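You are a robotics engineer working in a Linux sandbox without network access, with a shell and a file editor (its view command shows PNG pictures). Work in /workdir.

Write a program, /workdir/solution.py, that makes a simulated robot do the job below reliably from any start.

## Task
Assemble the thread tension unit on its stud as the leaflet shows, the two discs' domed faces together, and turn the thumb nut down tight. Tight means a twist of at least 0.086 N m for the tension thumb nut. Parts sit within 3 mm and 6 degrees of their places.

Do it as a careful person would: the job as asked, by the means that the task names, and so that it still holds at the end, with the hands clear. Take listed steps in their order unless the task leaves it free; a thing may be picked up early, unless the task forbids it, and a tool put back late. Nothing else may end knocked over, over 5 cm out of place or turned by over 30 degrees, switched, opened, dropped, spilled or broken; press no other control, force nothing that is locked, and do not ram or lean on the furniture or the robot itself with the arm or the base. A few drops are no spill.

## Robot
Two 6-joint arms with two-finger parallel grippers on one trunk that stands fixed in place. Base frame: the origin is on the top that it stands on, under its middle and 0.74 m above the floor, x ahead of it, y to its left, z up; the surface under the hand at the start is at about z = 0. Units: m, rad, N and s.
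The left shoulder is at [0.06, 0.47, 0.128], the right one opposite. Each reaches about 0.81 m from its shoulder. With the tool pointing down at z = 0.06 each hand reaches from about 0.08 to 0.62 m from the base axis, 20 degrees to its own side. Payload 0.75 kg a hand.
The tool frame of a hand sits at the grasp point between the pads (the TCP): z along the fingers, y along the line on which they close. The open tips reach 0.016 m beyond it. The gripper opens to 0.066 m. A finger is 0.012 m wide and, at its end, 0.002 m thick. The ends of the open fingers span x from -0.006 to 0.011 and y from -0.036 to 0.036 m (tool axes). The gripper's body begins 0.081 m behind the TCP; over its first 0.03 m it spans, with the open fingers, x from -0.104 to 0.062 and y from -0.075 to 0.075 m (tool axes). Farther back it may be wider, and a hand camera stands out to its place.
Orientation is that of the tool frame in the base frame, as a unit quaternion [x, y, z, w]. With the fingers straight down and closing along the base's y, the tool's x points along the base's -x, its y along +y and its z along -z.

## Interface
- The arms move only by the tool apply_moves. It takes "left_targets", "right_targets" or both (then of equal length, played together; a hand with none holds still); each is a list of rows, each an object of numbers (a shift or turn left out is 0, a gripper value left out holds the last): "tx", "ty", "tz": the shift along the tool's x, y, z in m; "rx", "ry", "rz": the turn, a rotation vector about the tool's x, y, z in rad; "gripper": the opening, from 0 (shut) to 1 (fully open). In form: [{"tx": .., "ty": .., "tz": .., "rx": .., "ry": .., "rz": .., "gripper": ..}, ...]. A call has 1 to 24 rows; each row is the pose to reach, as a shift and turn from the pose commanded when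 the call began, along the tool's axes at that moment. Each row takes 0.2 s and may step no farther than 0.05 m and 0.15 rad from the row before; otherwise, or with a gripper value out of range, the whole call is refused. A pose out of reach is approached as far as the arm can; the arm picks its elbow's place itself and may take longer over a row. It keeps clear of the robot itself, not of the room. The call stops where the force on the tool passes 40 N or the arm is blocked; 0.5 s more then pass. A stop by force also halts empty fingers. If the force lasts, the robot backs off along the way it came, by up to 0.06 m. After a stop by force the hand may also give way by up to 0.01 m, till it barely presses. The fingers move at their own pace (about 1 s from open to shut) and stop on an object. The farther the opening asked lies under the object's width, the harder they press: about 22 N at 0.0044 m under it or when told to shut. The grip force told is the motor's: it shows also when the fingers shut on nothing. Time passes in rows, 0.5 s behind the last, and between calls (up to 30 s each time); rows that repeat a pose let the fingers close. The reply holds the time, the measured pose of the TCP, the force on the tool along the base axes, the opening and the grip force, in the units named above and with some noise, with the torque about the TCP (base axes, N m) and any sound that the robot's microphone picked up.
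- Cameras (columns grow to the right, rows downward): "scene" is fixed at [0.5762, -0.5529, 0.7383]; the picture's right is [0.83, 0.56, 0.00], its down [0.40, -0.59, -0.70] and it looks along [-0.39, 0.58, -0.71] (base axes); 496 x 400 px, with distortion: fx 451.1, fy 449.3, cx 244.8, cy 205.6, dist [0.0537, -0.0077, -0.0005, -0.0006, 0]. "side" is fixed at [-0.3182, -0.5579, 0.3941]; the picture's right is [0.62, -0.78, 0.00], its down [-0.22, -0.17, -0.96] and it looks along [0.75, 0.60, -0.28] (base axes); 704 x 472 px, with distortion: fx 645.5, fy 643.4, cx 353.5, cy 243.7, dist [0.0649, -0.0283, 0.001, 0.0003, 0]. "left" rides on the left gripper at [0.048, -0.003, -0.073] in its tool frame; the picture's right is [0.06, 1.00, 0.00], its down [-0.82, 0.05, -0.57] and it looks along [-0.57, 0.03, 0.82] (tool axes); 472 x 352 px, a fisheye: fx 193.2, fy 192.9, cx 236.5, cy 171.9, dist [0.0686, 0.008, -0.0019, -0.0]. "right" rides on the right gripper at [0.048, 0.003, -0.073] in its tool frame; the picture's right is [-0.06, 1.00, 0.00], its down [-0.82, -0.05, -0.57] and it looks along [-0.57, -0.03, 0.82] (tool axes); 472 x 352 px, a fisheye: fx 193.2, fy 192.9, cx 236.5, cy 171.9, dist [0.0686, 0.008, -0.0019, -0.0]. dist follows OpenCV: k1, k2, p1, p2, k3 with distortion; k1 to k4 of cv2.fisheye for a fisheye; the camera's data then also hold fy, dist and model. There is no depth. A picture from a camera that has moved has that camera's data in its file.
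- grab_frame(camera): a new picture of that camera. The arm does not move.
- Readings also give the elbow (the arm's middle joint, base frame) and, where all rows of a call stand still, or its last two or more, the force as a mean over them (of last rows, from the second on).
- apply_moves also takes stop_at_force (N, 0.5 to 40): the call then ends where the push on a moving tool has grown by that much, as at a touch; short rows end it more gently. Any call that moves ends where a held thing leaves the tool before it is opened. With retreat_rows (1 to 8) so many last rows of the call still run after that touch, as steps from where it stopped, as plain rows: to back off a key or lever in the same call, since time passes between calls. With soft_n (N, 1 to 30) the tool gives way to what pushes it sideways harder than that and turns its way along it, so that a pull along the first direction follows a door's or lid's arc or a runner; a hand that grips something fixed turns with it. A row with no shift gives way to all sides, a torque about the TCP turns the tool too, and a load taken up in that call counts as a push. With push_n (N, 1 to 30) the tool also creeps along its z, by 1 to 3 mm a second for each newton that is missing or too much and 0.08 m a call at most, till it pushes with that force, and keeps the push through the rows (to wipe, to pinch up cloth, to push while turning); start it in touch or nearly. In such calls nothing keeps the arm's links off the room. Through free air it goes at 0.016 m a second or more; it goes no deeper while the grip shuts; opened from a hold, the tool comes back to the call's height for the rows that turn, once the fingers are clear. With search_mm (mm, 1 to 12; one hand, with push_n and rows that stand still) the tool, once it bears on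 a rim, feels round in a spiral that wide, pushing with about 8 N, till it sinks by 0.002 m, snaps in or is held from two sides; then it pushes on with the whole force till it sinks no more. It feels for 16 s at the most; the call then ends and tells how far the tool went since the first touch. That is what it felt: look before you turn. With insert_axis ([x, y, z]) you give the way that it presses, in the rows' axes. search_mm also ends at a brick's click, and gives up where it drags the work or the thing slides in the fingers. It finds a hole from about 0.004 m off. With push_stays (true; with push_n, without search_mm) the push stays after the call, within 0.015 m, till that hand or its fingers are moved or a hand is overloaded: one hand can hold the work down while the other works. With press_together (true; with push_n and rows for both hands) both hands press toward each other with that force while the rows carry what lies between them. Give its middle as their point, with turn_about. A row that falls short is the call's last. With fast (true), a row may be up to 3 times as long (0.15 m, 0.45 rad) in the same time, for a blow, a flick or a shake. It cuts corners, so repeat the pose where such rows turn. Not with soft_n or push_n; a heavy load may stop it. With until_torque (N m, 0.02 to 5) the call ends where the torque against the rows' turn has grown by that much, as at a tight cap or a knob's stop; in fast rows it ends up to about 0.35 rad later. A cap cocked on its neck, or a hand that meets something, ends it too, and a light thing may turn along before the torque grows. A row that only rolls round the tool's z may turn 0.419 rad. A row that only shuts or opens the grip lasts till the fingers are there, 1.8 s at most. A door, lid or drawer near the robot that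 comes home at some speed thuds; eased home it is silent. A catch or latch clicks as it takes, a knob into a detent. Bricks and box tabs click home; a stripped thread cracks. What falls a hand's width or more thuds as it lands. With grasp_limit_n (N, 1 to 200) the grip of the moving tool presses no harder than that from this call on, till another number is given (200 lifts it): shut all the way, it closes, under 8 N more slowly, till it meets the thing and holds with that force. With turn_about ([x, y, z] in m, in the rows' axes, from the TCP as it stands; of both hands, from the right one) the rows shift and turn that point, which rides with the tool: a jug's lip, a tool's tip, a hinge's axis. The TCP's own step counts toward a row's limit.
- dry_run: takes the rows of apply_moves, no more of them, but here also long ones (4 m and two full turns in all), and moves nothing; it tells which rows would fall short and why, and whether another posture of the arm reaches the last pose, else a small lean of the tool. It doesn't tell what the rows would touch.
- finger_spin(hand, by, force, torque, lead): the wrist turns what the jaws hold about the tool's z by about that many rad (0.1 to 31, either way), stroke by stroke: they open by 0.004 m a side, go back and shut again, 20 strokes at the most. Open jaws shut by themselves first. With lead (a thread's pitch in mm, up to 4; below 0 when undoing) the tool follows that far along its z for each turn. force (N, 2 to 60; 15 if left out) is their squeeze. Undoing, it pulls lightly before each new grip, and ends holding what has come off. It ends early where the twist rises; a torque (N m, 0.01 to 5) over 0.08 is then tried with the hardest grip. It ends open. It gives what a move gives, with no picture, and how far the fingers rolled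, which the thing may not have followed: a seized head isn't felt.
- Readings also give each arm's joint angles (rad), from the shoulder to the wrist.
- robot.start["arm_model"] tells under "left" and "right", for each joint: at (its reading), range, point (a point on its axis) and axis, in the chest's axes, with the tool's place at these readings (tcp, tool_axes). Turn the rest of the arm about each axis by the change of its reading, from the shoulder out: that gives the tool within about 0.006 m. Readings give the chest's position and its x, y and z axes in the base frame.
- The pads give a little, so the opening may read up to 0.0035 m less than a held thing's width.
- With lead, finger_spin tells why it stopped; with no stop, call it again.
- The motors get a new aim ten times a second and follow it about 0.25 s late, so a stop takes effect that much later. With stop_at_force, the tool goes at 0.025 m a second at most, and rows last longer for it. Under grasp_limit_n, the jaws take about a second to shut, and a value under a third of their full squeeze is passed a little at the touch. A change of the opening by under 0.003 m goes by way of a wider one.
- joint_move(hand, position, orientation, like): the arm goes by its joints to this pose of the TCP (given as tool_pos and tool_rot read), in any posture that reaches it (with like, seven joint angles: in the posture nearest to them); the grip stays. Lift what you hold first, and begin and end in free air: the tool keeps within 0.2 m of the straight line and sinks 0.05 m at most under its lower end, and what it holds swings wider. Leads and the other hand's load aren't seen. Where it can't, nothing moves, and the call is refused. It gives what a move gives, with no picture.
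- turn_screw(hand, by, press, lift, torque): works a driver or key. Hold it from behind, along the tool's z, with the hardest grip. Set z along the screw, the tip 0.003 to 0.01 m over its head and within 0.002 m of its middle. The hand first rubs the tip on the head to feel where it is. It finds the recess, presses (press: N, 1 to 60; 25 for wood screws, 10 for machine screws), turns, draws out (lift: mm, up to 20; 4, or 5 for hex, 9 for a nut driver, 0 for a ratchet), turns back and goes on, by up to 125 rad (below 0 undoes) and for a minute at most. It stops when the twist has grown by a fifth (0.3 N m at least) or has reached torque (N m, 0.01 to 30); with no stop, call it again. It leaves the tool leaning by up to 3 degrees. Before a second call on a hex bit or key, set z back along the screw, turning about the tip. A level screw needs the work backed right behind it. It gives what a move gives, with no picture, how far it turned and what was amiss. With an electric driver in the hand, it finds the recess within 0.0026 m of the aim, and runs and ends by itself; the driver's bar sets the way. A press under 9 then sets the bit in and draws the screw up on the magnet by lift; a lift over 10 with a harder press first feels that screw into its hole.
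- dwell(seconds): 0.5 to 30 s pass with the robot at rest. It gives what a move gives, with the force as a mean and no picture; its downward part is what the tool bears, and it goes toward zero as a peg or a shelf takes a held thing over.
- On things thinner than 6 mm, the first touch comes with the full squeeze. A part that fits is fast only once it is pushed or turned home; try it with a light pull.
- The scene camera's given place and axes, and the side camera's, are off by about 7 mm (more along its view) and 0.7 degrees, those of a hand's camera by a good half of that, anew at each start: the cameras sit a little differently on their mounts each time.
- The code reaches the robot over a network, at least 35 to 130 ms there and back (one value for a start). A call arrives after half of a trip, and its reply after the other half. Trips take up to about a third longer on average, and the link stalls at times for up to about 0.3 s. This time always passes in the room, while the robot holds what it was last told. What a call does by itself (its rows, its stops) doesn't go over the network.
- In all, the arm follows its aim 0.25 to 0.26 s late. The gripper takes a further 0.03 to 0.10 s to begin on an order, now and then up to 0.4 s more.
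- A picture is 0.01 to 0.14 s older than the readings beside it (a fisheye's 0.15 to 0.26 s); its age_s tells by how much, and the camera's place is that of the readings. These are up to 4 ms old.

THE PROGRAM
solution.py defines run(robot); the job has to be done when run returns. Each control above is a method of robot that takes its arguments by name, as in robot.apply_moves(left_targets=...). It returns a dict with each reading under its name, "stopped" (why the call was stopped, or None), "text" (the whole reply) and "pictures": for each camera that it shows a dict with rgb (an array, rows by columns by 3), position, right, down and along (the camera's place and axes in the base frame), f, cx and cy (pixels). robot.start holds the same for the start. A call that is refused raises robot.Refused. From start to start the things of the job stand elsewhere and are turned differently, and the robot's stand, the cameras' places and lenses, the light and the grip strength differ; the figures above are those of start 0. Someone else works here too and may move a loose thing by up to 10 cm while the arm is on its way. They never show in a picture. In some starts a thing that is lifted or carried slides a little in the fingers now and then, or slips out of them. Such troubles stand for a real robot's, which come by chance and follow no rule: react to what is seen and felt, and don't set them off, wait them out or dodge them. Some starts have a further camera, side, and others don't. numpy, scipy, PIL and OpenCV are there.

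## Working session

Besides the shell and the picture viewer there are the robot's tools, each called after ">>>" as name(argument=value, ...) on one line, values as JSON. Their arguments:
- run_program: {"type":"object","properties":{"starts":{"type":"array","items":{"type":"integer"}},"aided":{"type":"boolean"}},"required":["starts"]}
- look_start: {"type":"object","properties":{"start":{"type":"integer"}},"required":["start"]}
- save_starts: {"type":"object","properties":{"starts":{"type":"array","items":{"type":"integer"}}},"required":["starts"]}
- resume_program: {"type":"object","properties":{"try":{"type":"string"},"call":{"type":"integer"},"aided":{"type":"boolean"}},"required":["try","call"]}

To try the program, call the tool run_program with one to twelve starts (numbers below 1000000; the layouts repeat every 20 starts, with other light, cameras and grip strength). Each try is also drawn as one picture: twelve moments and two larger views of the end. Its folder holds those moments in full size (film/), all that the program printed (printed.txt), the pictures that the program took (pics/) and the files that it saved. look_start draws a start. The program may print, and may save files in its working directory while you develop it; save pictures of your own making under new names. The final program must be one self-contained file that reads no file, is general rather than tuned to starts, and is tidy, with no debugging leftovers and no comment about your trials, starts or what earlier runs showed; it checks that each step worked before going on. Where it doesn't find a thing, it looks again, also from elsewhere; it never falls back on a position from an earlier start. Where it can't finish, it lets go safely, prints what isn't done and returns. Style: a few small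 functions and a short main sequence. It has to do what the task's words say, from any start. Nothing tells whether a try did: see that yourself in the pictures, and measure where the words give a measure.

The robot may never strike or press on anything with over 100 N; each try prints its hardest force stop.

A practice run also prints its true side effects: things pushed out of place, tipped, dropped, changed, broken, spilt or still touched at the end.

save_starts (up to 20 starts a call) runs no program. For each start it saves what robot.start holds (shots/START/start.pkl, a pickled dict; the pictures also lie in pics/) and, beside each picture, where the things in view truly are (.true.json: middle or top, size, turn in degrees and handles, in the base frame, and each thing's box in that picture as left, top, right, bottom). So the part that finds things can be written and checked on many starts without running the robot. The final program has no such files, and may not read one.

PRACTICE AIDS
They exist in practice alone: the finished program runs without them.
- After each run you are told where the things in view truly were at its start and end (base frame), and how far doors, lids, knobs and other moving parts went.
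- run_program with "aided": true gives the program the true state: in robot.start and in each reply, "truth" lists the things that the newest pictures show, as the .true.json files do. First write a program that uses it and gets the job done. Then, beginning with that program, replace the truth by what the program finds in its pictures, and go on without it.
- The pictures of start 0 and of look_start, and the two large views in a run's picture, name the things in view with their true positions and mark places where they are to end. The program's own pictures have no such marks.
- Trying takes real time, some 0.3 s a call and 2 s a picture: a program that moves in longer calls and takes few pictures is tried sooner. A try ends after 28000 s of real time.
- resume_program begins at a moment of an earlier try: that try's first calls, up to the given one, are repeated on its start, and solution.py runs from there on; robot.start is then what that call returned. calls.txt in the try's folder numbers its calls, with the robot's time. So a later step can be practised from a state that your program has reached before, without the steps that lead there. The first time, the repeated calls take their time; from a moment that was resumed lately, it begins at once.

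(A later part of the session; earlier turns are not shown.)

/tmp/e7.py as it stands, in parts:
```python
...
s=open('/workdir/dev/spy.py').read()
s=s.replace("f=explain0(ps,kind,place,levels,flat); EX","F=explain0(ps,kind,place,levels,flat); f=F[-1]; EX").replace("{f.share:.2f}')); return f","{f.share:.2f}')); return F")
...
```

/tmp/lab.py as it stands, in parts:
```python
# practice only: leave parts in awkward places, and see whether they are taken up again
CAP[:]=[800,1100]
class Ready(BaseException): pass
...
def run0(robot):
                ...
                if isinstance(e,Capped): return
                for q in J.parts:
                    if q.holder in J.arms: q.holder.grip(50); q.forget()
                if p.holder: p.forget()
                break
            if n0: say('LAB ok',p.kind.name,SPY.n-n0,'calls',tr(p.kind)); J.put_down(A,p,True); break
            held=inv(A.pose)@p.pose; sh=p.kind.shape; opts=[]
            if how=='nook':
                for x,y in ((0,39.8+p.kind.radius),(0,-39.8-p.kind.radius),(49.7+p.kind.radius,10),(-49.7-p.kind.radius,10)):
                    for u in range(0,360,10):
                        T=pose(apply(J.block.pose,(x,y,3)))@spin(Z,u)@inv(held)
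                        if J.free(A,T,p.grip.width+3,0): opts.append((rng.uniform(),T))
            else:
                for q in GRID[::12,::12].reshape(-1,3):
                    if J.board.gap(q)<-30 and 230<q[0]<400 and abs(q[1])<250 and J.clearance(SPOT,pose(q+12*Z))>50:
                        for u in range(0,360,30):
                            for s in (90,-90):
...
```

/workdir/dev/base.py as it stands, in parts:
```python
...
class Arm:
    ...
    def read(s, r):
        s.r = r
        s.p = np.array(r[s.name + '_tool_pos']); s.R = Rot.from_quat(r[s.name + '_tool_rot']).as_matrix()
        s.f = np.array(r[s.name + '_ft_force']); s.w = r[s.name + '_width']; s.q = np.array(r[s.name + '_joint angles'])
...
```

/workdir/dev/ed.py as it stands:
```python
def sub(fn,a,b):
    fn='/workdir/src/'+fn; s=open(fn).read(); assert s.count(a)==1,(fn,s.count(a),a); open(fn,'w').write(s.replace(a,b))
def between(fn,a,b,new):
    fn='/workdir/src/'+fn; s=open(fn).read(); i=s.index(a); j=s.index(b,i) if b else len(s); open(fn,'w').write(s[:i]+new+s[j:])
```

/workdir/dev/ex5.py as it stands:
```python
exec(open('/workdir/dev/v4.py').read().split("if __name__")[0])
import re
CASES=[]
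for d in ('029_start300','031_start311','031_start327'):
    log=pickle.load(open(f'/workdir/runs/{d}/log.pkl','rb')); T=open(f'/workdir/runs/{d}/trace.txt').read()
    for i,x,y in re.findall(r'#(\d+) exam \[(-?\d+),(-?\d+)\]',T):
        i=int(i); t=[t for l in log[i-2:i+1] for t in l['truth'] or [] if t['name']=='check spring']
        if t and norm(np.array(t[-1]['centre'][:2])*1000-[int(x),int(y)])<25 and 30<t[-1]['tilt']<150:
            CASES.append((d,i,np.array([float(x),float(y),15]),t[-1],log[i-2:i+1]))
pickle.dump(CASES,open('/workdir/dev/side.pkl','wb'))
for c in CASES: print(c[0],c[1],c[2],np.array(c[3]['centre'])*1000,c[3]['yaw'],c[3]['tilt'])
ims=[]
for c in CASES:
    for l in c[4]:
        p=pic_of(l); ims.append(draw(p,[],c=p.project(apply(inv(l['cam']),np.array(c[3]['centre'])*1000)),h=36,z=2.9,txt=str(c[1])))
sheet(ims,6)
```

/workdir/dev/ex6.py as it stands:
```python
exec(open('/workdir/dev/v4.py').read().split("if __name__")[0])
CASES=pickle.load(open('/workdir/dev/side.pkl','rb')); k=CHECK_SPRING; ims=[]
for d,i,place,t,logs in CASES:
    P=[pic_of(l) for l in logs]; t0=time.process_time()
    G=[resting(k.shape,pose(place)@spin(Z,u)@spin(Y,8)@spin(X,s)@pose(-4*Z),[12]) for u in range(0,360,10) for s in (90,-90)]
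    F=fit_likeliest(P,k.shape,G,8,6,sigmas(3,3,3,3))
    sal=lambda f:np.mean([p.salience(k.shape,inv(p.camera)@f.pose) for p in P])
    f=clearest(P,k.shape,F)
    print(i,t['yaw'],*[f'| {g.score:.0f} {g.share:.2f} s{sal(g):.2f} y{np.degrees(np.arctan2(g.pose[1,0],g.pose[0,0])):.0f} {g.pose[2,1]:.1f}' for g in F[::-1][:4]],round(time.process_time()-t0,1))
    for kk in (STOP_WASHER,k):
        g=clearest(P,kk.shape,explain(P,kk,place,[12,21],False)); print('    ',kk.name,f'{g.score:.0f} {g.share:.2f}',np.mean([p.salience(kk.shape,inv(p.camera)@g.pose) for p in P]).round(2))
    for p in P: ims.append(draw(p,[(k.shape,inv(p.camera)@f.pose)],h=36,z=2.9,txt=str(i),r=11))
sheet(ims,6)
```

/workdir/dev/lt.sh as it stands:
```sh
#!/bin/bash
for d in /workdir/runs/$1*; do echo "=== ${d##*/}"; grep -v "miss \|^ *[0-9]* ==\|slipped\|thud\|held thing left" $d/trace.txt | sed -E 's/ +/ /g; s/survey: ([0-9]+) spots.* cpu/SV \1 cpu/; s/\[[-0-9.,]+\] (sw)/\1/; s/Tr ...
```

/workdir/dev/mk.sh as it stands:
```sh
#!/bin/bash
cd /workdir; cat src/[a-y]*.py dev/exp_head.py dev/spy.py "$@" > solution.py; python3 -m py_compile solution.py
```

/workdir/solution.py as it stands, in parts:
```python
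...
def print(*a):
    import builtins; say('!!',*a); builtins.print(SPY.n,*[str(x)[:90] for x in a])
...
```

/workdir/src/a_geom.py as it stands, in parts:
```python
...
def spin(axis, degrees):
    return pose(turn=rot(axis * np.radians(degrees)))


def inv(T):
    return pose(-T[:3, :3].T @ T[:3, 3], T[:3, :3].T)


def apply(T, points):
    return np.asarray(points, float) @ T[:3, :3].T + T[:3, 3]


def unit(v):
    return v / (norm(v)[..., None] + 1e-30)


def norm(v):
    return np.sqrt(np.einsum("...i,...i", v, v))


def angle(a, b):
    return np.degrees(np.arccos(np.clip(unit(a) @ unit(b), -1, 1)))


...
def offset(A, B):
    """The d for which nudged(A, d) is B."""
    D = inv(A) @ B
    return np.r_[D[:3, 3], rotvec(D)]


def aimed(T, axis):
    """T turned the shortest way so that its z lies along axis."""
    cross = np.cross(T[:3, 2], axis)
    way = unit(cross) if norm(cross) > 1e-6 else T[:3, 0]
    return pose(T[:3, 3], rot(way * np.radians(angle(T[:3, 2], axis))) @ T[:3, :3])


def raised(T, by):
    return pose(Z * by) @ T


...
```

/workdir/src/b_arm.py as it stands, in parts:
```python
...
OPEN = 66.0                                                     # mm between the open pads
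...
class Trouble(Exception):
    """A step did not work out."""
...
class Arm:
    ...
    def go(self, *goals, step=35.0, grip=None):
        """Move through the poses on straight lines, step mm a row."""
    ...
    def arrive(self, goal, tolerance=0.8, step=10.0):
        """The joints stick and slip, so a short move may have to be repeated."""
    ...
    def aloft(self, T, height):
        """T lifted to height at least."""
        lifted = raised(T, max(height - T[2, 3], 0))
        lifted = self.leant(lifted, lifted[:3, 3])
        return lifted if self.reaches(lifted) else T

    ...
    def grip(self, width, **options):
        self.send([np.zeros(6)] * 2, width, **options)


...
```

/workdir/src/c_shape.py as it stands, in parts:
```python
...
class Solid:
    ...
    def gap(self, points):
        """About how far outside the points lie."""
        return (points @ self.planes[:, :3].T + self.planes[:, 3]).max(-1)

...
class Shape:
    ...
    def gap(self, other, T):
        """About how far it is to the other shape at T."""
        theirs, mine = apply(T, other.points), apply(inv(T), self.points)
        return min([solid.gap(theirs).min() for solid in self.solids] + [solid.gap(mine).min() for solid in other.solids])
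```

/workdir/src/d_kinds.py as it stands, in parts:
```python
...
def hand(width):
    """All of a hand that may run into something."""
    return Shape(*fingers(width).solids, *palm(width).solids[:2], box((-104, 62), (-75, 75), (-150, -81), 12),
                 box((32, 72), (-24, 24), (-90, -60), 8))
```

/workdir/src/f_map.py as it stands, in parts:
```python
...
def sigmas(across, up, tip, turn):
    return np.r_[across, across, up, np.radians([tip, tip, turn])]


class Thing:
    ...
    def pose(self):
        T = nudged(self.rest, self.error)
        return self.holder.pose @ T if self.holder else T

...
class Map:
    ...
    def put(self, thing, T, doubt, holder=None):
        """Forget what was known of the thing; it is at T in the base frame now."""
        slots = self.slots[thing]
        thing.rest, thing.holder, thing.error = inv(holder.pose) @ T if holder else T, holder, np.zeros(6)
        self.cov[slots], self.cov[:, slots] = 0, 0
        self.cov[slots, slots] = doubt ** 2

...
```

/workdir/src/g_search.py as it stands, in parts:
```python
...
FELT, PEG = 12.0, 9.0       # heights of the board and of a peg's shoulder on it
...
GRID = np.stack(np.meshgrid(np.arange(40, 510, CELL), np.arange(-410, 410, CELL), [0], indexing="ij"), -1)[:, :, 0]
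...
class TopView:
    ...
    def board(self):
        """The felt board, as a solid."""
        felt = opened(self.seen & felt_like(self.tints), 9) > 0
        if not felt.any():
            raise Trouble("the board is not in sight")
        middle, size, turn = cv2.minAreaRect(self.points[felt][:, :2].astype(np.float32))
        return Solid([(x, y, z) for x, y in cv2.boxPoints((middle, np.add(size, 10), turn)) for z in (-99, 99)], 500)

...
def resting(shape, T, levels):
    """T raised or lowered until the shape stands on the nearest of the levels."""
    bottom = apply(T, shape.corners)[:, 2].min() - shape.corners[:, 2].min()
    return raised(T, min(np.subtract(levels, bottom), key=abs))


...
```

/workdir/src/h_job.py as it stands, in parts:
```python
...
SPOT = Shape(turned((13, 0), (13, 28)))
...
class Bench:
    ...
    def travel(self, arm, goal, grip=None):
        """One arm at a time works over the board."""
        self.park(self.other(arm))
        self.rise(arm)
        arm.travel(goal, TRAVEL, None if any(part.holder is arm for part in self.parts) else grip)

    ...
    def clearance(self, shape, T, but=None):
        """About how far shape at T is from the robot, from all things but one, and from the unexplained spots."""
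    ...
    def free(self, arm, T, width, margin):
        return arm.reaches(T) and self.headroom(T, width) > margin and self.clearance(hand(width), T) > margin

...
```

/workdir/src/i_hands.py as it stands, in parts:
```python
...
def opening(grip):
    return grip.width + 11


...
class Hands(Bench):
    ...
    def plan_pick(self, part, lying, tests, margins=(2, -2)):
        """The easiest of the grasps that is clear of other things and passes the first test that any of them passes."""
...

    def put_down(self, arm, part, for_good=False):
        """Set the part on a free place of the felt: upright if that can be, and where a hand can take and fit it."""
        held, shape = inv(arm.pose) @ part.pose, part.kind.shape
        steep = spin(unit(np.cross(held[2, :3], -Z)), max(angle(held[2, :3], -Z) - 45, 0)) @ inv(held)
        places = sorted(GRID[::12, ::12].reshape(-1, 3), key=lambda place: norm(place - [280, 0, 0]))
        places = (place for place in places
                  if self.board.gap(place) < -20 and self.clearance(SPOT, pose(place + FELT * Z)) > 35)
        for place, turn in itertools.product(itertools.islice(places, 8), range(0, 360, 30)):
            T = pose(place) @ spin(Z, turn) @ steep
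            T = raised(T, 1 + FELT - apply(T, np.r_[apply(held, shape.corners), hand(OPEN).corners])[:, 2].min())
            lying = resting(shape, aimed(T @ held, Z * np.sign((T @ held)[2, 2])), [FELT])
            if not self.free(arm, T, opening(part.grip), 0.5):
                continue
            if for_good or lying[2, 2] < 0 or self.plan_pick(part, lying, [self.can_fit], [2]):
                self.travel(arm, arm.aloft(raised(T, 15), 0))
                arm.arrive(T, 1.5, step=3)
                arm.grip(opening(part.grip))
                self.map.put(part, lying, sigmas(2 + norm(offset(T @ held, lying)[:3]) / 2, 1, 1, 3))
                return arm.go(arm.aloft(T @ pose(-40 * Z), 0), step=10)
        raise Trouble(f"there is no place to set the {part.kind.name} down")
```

```bash
cd /workdir; dev/lt.sh 033 "bring\|SEAT" 70
```

```text
=== 033_start320
 58 SV 12 cpu 24
 68 #27 exam [376,-242] beehive spring [378,-243,20] t0 T[376,-243,19] y-127 t0 | beehi 30 0.74; stop 19 0.60;
 70 pick right x0 lean 0 turn 30 tool t0 > #30 w19.5
 80 no place
 85 put down [256,22,12] y0 t0
 95 #34 exam [266,204] check spring [274,204,26] t0 T[274,205,25] y0 t0 | check 31 0.64; lower -12 0.30;
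 98 pick left x0 lean 0 turn -180 tool t0 > #37 w14.9
 112 put down [232,-50,12] y0 t0
 116 pick right x0 lean 0 turn 150 tool t0 > #41 w14.7
 135 DROPPED check spring side at [218,-80,75]
 167 SV 13 cpu 56
 176 #59 exam [260,-78] check spring [252,-79,17] t0 T[251,-78,16] y173 t0 | check 46 0.75; stop 4 0.44;
 179 pick right x0 lean 0 turn 150 tool t0 > #62 w14.8
 187 OK 52
 195 put down [400,-98,12] y60 t0
 205 #66 exam [318,-208] thumb nut [316,-209,18] t0 T[315,-209,19] y16 t0 | thumb 60 0.83; relea 13 0.53;
 215 #69 exam [268,-144] release washer [266,-145,23] t0 T[265,-145,23] y-90 t0 | relea 41 0.77; thumb 23 0.57;
 226 #72 exam [282,114] thread guard [289,116,18] t0 T[288,117,19] y15 t0 | threa 76 0.80; lower 34 0.68;
 230 pick right x28.7 lean 30 turn -0 tool t30 > #75 w11.3
 238 no place
 244 put down [400,70,12] y60 t0
 253 #79 exam [356,-160] numbered dial [357,-160,18] t0 T[355,-160,18] y-90 t0 | numbe 68 0.78; upper 26 0.64;
 255 pick right x0 lean 0 turn 45 tool t0 > #82 w33.3
 263 no place
 263 end cpu 109 real 531
=== 033_start330
 60 SV 12 cpu 27
 70 #27 exam [260,206] check spring [269,204,26] t0 T[274,205,25] y0 t0 | check/ 22 0.56; check 19 0.54;
 73 pick left x0 lean 0 turn -180 tool t0 > #30 w14.6
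 91 DROPPED check spring side at [374,38,74]
 122 SV 13 cpu 84
 132 #48 exam [426,20] | check/ 5 0.47; stop / 2 0.44;
 142 #51 exam [260,280] | check/ -3 0.36; stop -5 0.34;
 152 #54 exam [350,140] lower disc [350,139,23] t0 T[355,140,23] y-90 t0 | lower 34 0.68; upper 31 0.69;
 163 #57 exam [258,-224] | stop / -4 0.35; stop -5 0.34;
 174 #60 exam [352,220] upper disc [350,219,23] t0 T[355,220,23] y-90 t180 | upper 67 0.76; lower 60 0.76;
 185 #63 exam [348,-158] numbered dial [349,-158,18] t0 T[355,-160,18] y-90 t0 | numbe 48 0.67; upper 23 0.62;
 216 SV 13 cpu 225
 226 #80 exam [426,20] | check/ 7 0.51; stop / -1 0.39;
 237 #83 exam [190,-230] beehive spring [192,-229,20] t0 T[197,-231,19] y-134 t0 | beehi/ 19 0.64; beehi 18 0.60;
 248 #86 exam [260,206] | check/ -7 0.31; relea -10 0.31;
 258 #89 exam [338,288] thread guard [335,284,18] t0 T[339,285,19] y-140 t0 | threa 69 0.76; lower 30 0.65;
 268 #92 exam [262,280] | check -3 0.38; check/ -3 0.36;
 279 #95 exam [260,-298] stop washer [260,-297,22] t0 T[265,-300,23] y-90 t0 | stop 25 0.67; beehi 15 0.60;
 289 #98 exam [362,-64] spring barrel [362,-63,20] t0 T[368,-66,21] y-89 t0 | sprin 54 0.72; upper 4 0.43;
 299 #101 exam [262,-142] release washer [260,-143,23] t0 T[265,-145,23] y-90 t0 | relea 37 0.73; thumb 18 0.53;
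 309 #104 exam [260,-224] | stop / -4 0.38; stop -10 0.28;
 322 #107 exam [223,71] | check/ -8 0.23; lower/ -10 0.29;
 334 #110 exam [262,37] | check/ -5 0.28; upper/ -7 0.23;
 346 #113 exam [207,53] | upper/ -5 0.31; lower/ -9 0.34;
 359 #116 exam [246,19] | upper/ -5 0.25; lower/ -5 0.26;
 371 #119 exam [238,88] | lower/ -7 0.24; check/ -9 0.26;
 382 #122 exam [277,54] | check/ -4 0.40; upper/ -11 0.22;
 394 #125 exam [258,71] | check/ -1 0.47; upper/ -7 0.28;
 406 #128 exam [192,36] | lower/ -4 0.34; upper/ -5 0.31;
 418 #131 exam [231,1] | lower/ -8 0.30; upper/ -8 0.28;
 418 !! LAB FAIL check spring 1 Capped() T[440,21,19] y-8 t90
 418 end cpu 812 real 1711
```

```bash
cd /workdir && sed -i "s/'031_start327')/'031_start327','033_start330')/" dev/ex5.py && python3 dev/ex5.py | tail -2 && sed -i 's/for d,i,place,t,logs in CASES:/for d,i,place,t,logs in CASES[int(sys.argv[1]):]:/' dev/ex6.py && python3 dev/ex6.py 4
```

```text
033_start330 48 [426.  20.  15.] [440.  21.  19.] -8.0 90
033_start330 80 [426.  20.  15.] [440.  21.  19.] -8.0 90
48 -8.0 | 5 0.46 s0.04 y2 1.0 | 3 0.45 s0.02 y-12 -1.0 | -0 0.40 s0.04 y-4 -1.0 | -0 0.40 s0.04 y7 1.0 2.6
     stop washer 2 0.44 0.02
     check spring 5 0.48 0.03
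80 -8.0 | 7 0.50 s0.06 y-12 -1.0 | 4 0.46 s0.03 y1 1.0 | 4 0.45 s0.02 y0 -1.0 | 3 0.44 s0.05 y-14 -1.0 2.1
     stop washer -1 0.37 0.03
     check spring 7 0.50 0.06
```

View /workdir/v/a.png

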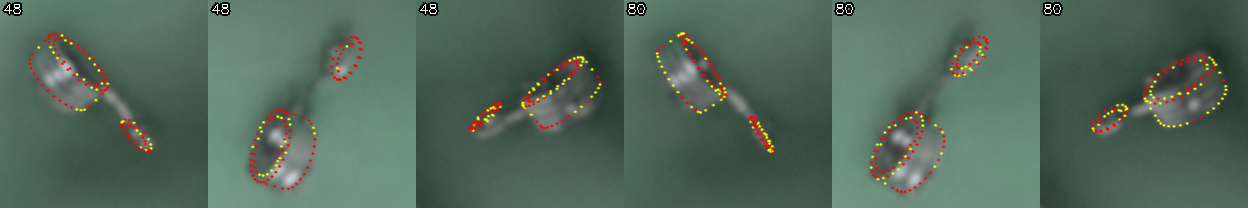

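```bash
cd /workdir && python3 - <<'E'
exec(open('/workdir/dev/ed.py').read())
between('i_hands.py','    def put_down(self',None,'''    def free_places(self, arm, part):
        """Tool poses that set the held part on the felt, upright if that can be, and how it would lie then."""
        held, shape = inv(arm.pose) @ part.pose, part.kind.shape
        steep = spin(unit(np.cross(held[2, :3], -Z)), max(angle(held[2, :3], -Z) - 45, 0)) @ inv(held)
        places = sorted(GRID[::12, ::12].reshape(-1, 3), key=lambda place: norm(place - [280, 0, 0]))
        for place in places:
            if self.board.gap(place) < -20 and self.clearance(SPOT, pose(place + FELT * Z)) > 35:
                for turn in range(0, 360, 30):
                    T = pose(place) @ spin(Z, turn) @ steep
                    T = raised(T, 1 + FELT - apply(T, np.r_[apply(held, shape.corners), hand(OPEN).corners])[:, 2].min())
                    if self.free(arm, T, opening(part.grip), 0.5):
                        yield T, resting(shape, aimed(T @ held, Z * np.sign((T @ held)[2, 2])), [FELT])

    def put_down(self, arm, part, for_good=False):
        """Set the part on a free place of the felt, where a hand can take it anew and fit it."""
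        for T, lying in itertools.islice(self.free_places(arm, part), 90):
            if for_good or lying[2, 2] < 0 or self.plan_pick(part, lying, [self.can_fit], [2]):
                fall = norm(offset(T @ inv(arm.pose) @ part.pose, lying)[:3])
                self.travel(arm, arm.aloft(raised(T, 15), 0))
                arm.arrive(T, 1.5, step=3)
                arm.grip(opening(part.grip))
                self.map.put(part, lying, sigmas(2 + fall / 2, 1, 1, 3))
                return arm.go(arm.aloft(T @ pose(-40 * Z), 0), step=10)
        raise Trouble(f"there is no place to set the {part.kind.name} down")
''')
E
sed -i 's/39.8+p.kind.radius/43.8+p.kind.radius/; s/-39.8-p.kind.radius/-43.8-p.kind.radius/; s/49.7+p.kind.radius/53.7+p.kind.radius/; s/-49.7-p.kind.radius/-53.7-p.kind.radius/; s/CAP\[:\]=\[800,1100\]/CAP[:]=[1000,1100]/' dev/lab3.py
(cat dev/lab3.py; echo "SPLIT=300;LAB=[[(9,'nook'),(0,'nook')],[(6,'nook'),(1,'side')]]") > /tmp/lab.py; dev/mk.sh /tmp/lab.py
```

```text
(no output)
```

>>> run_program(starts=[340,331], aided=true)

```text
start 340: the program ran to its end; ended at 445 s after 190 calls; force stops 0; side effects: none; picture: runs/034_start340/film.png
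truly, at the start (base frame, m): tension stud block middle [0.342, -0.021, 0.064], turned 45.0 degrees; spring barrel middle [0.359, 0.31, 0.021], turned -114.0 degrees; check spring middle [0.274, 0.205, 0.025], turned 0.0 degrees; thread guard middle [0.288, 0.117, 0.019], turned 15.0 degrees; tension disc middle [0.355, 0.14, 0.023], turned -90.0 degrees; tension disc middle [0.355, 0.22, 0.023], turned -90.0 degrees; release washer middle [0.265, -0.145, 0.023], turned -90.0 degrees; beehive spring middle [0.376, -0.243, 0.019], turned -127.0 degrees; stop washer middle [0.265, -0.3, 0.023], turned -90.0 degrees; numbered dial middle [0.355, -0.16, 0.018], turned -90.0 degrees; tension thumb nut middle [0.315, -0.209, 0.019], turned 16.0 degrees; tension unit board middle [0.35, -0.01, 0.014], turned -90.0 degrees; tension unit leaflet middle [0.615, 0.02, 0.133], turned -92.0 degrees; blue shorts middle [0.296, -0.545, 0.031]; grey mending basket middle [0.31, -0.544, 0.03], turned -90.0 degrees
truly, at the end (base frame, m): tension stud block middle [0.342, -0.021, 0.064], turned 45.0 degrees; spring barrel middle [0.359, 0.31, 0.021], turned -114.0 degrees; check spring middle [0.409, 0.07, 0.016], turned 0.0 degrees; thread guard middle [0.288, 0.117, 0.019], turned 15.0 degrees; tension disc middle [0.355, 0.14, 0.023], turned -90.0 degrees; tension disc middle [0.355, 0.22, 0.023], turned -90.0 degrees; release washer middle [0.265, -0.145, 0.023], turned -90.0 degrees; beehive spring middle [0.256, 0.023, 0.019], turned 93.0 degrees; stop washer middle [0.265, -0.3, 0.023], turned -90.0 degrees; numbered dial middle [0.355, -0.16, 0.018], turned -90.0 degrees; tension thumb nut middle [0.315, -0.209, 0.019], turned 16.0 degrees; tension unit board middle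 [0.35, -0.01, 0.014], turned -90.0 degrees; red t-shirt middle [0.315, 0.525, 0.036]; tension unit leaflet middle [0.615, 0.02, 0.133], turned -92.0 degrees; cream mending basket middle [0.31, 0.524, 0.03], turned -90.0 degrees; folded red t-shirt middle [0.065, 0.7, 0.031], turned -89.0 degrees

start 331: the program ran to its end; ended at 710 s after 301 calls; force stops 0; side effects: none; picture: runs/034_start331/film.png
truly, at the start (base frame, m): tension stud block middle [0.208, -0.216, 0.064], turned 8.0 degrees; spring barrel middle [0.381, 0.307, 0.021], turned -112.0 degrees; check spring middle [0.274, 0.205, 0.025], turned 0.0 degrees; thread guard middle [0.112, 0.052, 0.007], turned -34.0 degrees; tension disc middle [0.355, 0.14, 0.023], turned -90.0 degrees; tension disc middle [0.355, 0.22, 0.023], turned -90.0 degrees; release washer middle [0.265, -0.145, 0.023], turned -90.0 degrees; beehive spring middle [0.416, -0.237, 0.019], turned -60.0 degrees; stop washer middle [0.265, -0.3, 0.023], turned -90.0 degrees; numbered dial middle [0.355, -0.16, 0.018], turned -90.0 degrees; tension thumb nut middle [0.327, 0.072, 0.019], turned 163.0 degrees; tension unit board middle [0.35, -0.01, 0.014], turned -90.0 degrees; tension unit leaflet middle [0.611, 0.013, 0.133], turned -89.0 degrees; blue shorts middle [0.296, -0.545, 0.031]; grey mending basket middle [0.31, -0.544, 0.03], turned -90.0 degrees
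truly, at the end (base frame, m): tension stud block middle [0.208, -0.216, 0.064], turned 8.0 degrees; spring barrel middle [0.225, 0.053, 0.021], turned -152.0 degrees; check spring middle [0.274, 0.205, 0.025], turned 0.0 degrees; thread guard middle [0.112, 0.052, 0.007], turned -34.0 degrees; tension disc middle [0.355, 0.14, 0.023], turned -90.0 degrees; tension disc middle [0.355, 0.22, 0.023], turned -90.0 degrees; release washer middle [0.265, -0.145, 0.023], turned -90.0 degrees; beehive spring middle [0.416, -0.237, 0.019], turned -60.0 degrees; stop washer middle [0.265, -0.3, 0.023], turned -90.0 degrees; numbered dial middle [0.355, -0.16, 0.018], turned -90.0 degrees; tension thumb nut middle [0.275, 0.004, 0.019], turned 102.0 degrees; tension unit board middle [0.35, -0.01, 0.014], turned -90.0 degrees; red t-shirt middle [0.315, 0.525, 0.036]; cream mending basket middle [0.31, 0.524, 0.03], turned -90.0 degrees; folded red t-shirt middle [0.065, 0.7, 0.031], turned -89.0 degrees; folded red t-shirt middle [0.075, 0.704, 0.01], turned -91.0 degrees
180 Trying again: the spring barrel is not where it was.
```

```bash
cd /workdir; dev/lt.sh 034 "bring\|SEAT\|\] |" 50
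```

```text
=== 034_start331
 58 SV 13 cpu 24
 67 #27 exam [334,62] thumb nut [334,62,19] t0 T[327,72,19] y163 t0 | thumb 56 0.81; relea 15 0.53;
 70 pick right x0 lean 10 turn 60 tool t10 > #30 w23.7
 89 DROPPED thumb nut nook at [144,-221,34]
 120 SV 13 cpu 44
 131 #48 exam [142,-220] thumb nut [143,-220,7] t0 T[141,-215,7] y101 t0 | thumb 40 0.74; lower 2 0.38;
 133 pick right x0 lean 10 turn 180 tool t10 > #51 w23.5
 145 OK 56
 150 put down [280,-2,12] y-0 t0
 161 #55 exam [394,296] spring barrel [395,297,23] t0 T[381,307,21] y-112 t0 | sprin 62 0.78; stop 8 0.49;
 163 pick left x0 lean 0 turn -30 tool t0 > #58 w24.6
 176 put down [232,46,12] y-0 t0
 178 pick right x0 lean 0 turn 75 tool t0
 180 !! the spring barrel is not where it was.
 210 SV 13 cpu 66
 220 #78 exam [304,68] spring barrel [305,70,22] t0 T[297,78,21] y-101 t0 | sprin 66 0.80; beehi 5 0.48;
 223 pick right x0 lean 10 turn 60 tool t10 > #81 w24.4
 241 DROPPED spring barrel nook at [144,-220,33]
 272 SV 13 cpu 75
 282 #99 exam [140,-222] spring barrel [142,-221,9] t0 T[139,-216,9] y-153 t0 | sprin 52 0.76; upper 8 0.48;
 284 pick right x0 lean 10 turn 180 tool t10 > #102 w24.5
 296 OK 55
 301 put down [232,46,12] y-0 t0
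 301 end cpu 84 real 657
=== 034_start340
 57 SV 12 cpu 24
 67 #27 exam [378,-242] beehive spring [378,-243,20] t0 T[376,-243,19] y-127 t0 | beehi 26 0.70; stop 19 0.60;
 69 pick right x0 lean 0 turn 30 tool t0 > #30 w19.3
 87 DROPPED beehive spring nook at [288,-66,29]
 118 SV 12 cpu 36
 127 #48 exam [290,-58] beehive spring [292,-58,18] t0 T[291,-58,19] y92 t0 | beehi 30 0.75; stop 16 0.60;
 129 pick right x0 lean 10 turn 45 tool t10 > #51 w19.3
 137 OK 50
 141 put down [256,22,12] y0 t0
 151 #55 exam [266,204] check spring [274,204,26] t0 T[274,205,25] y0 t0 | check 40 0.72; lower -12 0.33;
 154 pick left x0 lean 0 turn -180 tool t0 > #58 w14.8
 170 put down [400,70,12] y0 t0
 174 pick right x0 lean 30 turn 0 tool t30 > #62 w14.7
 186 no place
 190 put down [400,70,12] y0 t0
 190 end cpu 64 real 457
```

```bash
cd /workdir && cat src/[a-y]*.py > solution.py && python3 -m py_compile solution.py && python3 -c "
import solution as s, numpy as np
print(np.array(s.NOOKS).shape)"; awk '{ if (length($0)>124) print FNR": "length($0) }' solution.py; grep -n -i -E "truth|open\(|pickle|start [0-9]|trial|debug|layout|lab\b" solution.py; sed -n '/def tighten/,$p' solution.py; cp solution.py solution_v35.py
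```

```text
(28, 3)
412:SLAB = Shape(BLOCK.shape.solids[0])
1071:            best = fit_likeliest(pictures, SLAB, guesses, 40, 4, sigmas(14, 1, 0.5, 3))[-1]
    def tighten(self, nut):
        """Run the nut down, then turn it on until it has stood the twist four times, or twice with some to spare."""
        arm, start, resists, proof = max(self.arms, key=self.comfort), self.block.pose, False, 0
        self.travel(arm, arm.aloft(self.at_stud(arm, STUD_TOP + 25, -1.5), 0), LOOSE)
        self.map.loosen(nut, sigmas(0, 4, 0, 0))
        for count in range(40):
            height, overdue = self.nut_height(arm, nut), count > STROKES
            if angle(start[:3, 0], self.block.pose[:3, 0]) > 13:
                raise Impasse("the block turns along with the thumb nut")
            # A light grip may slip on the nut without a sign, so an overdue nut is tried with the hard grip.
            if (resists or overdue and count % 3 == 0) and height < NUT.seat + (4.5 if overdue else 3):
                twist = self.wrench(arm)
                resists, proof = twist > TIGHT / 2, proof + (twist > TIGHT) + (twist > TIGHT + 0.025)
                if proof >= 4:
                    return True
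            else:
                resists = self.stroke(arm, height)
        raise Trouble("the thumb nut does not come tight")

    def withdraw(self):
        """Set down what is still held, and take the hands away."""
        held = [part for part in self.parts if part.holder in self.arms]
        steps = [functools.partial(self.put_down, part.holder, part, for_good=True) for part in held]
        for step in steps + [functools.partial(self.park, arm) for arm in self.arms]:
            try:
                step()
            except self.setbacks as trouble:
                print(f"While withdrawing: {trouble}.")


def run(robot):
    job = Job(robot)
    todo = list(job.parts)
    try:
        job.persist(job.prepare)
        while todo:
            job.persist(job.advance, todo[0])
            todo.pop(0)
        print("The tension unit is assembled and the thumb nut is tight.")
    except job.setbacks as trouble:
        print(f"Giving up, as {trouble}. Not done: {', '.join(part.kind.name for part in todo)}.")
    finally:
        job.withdraw()
```

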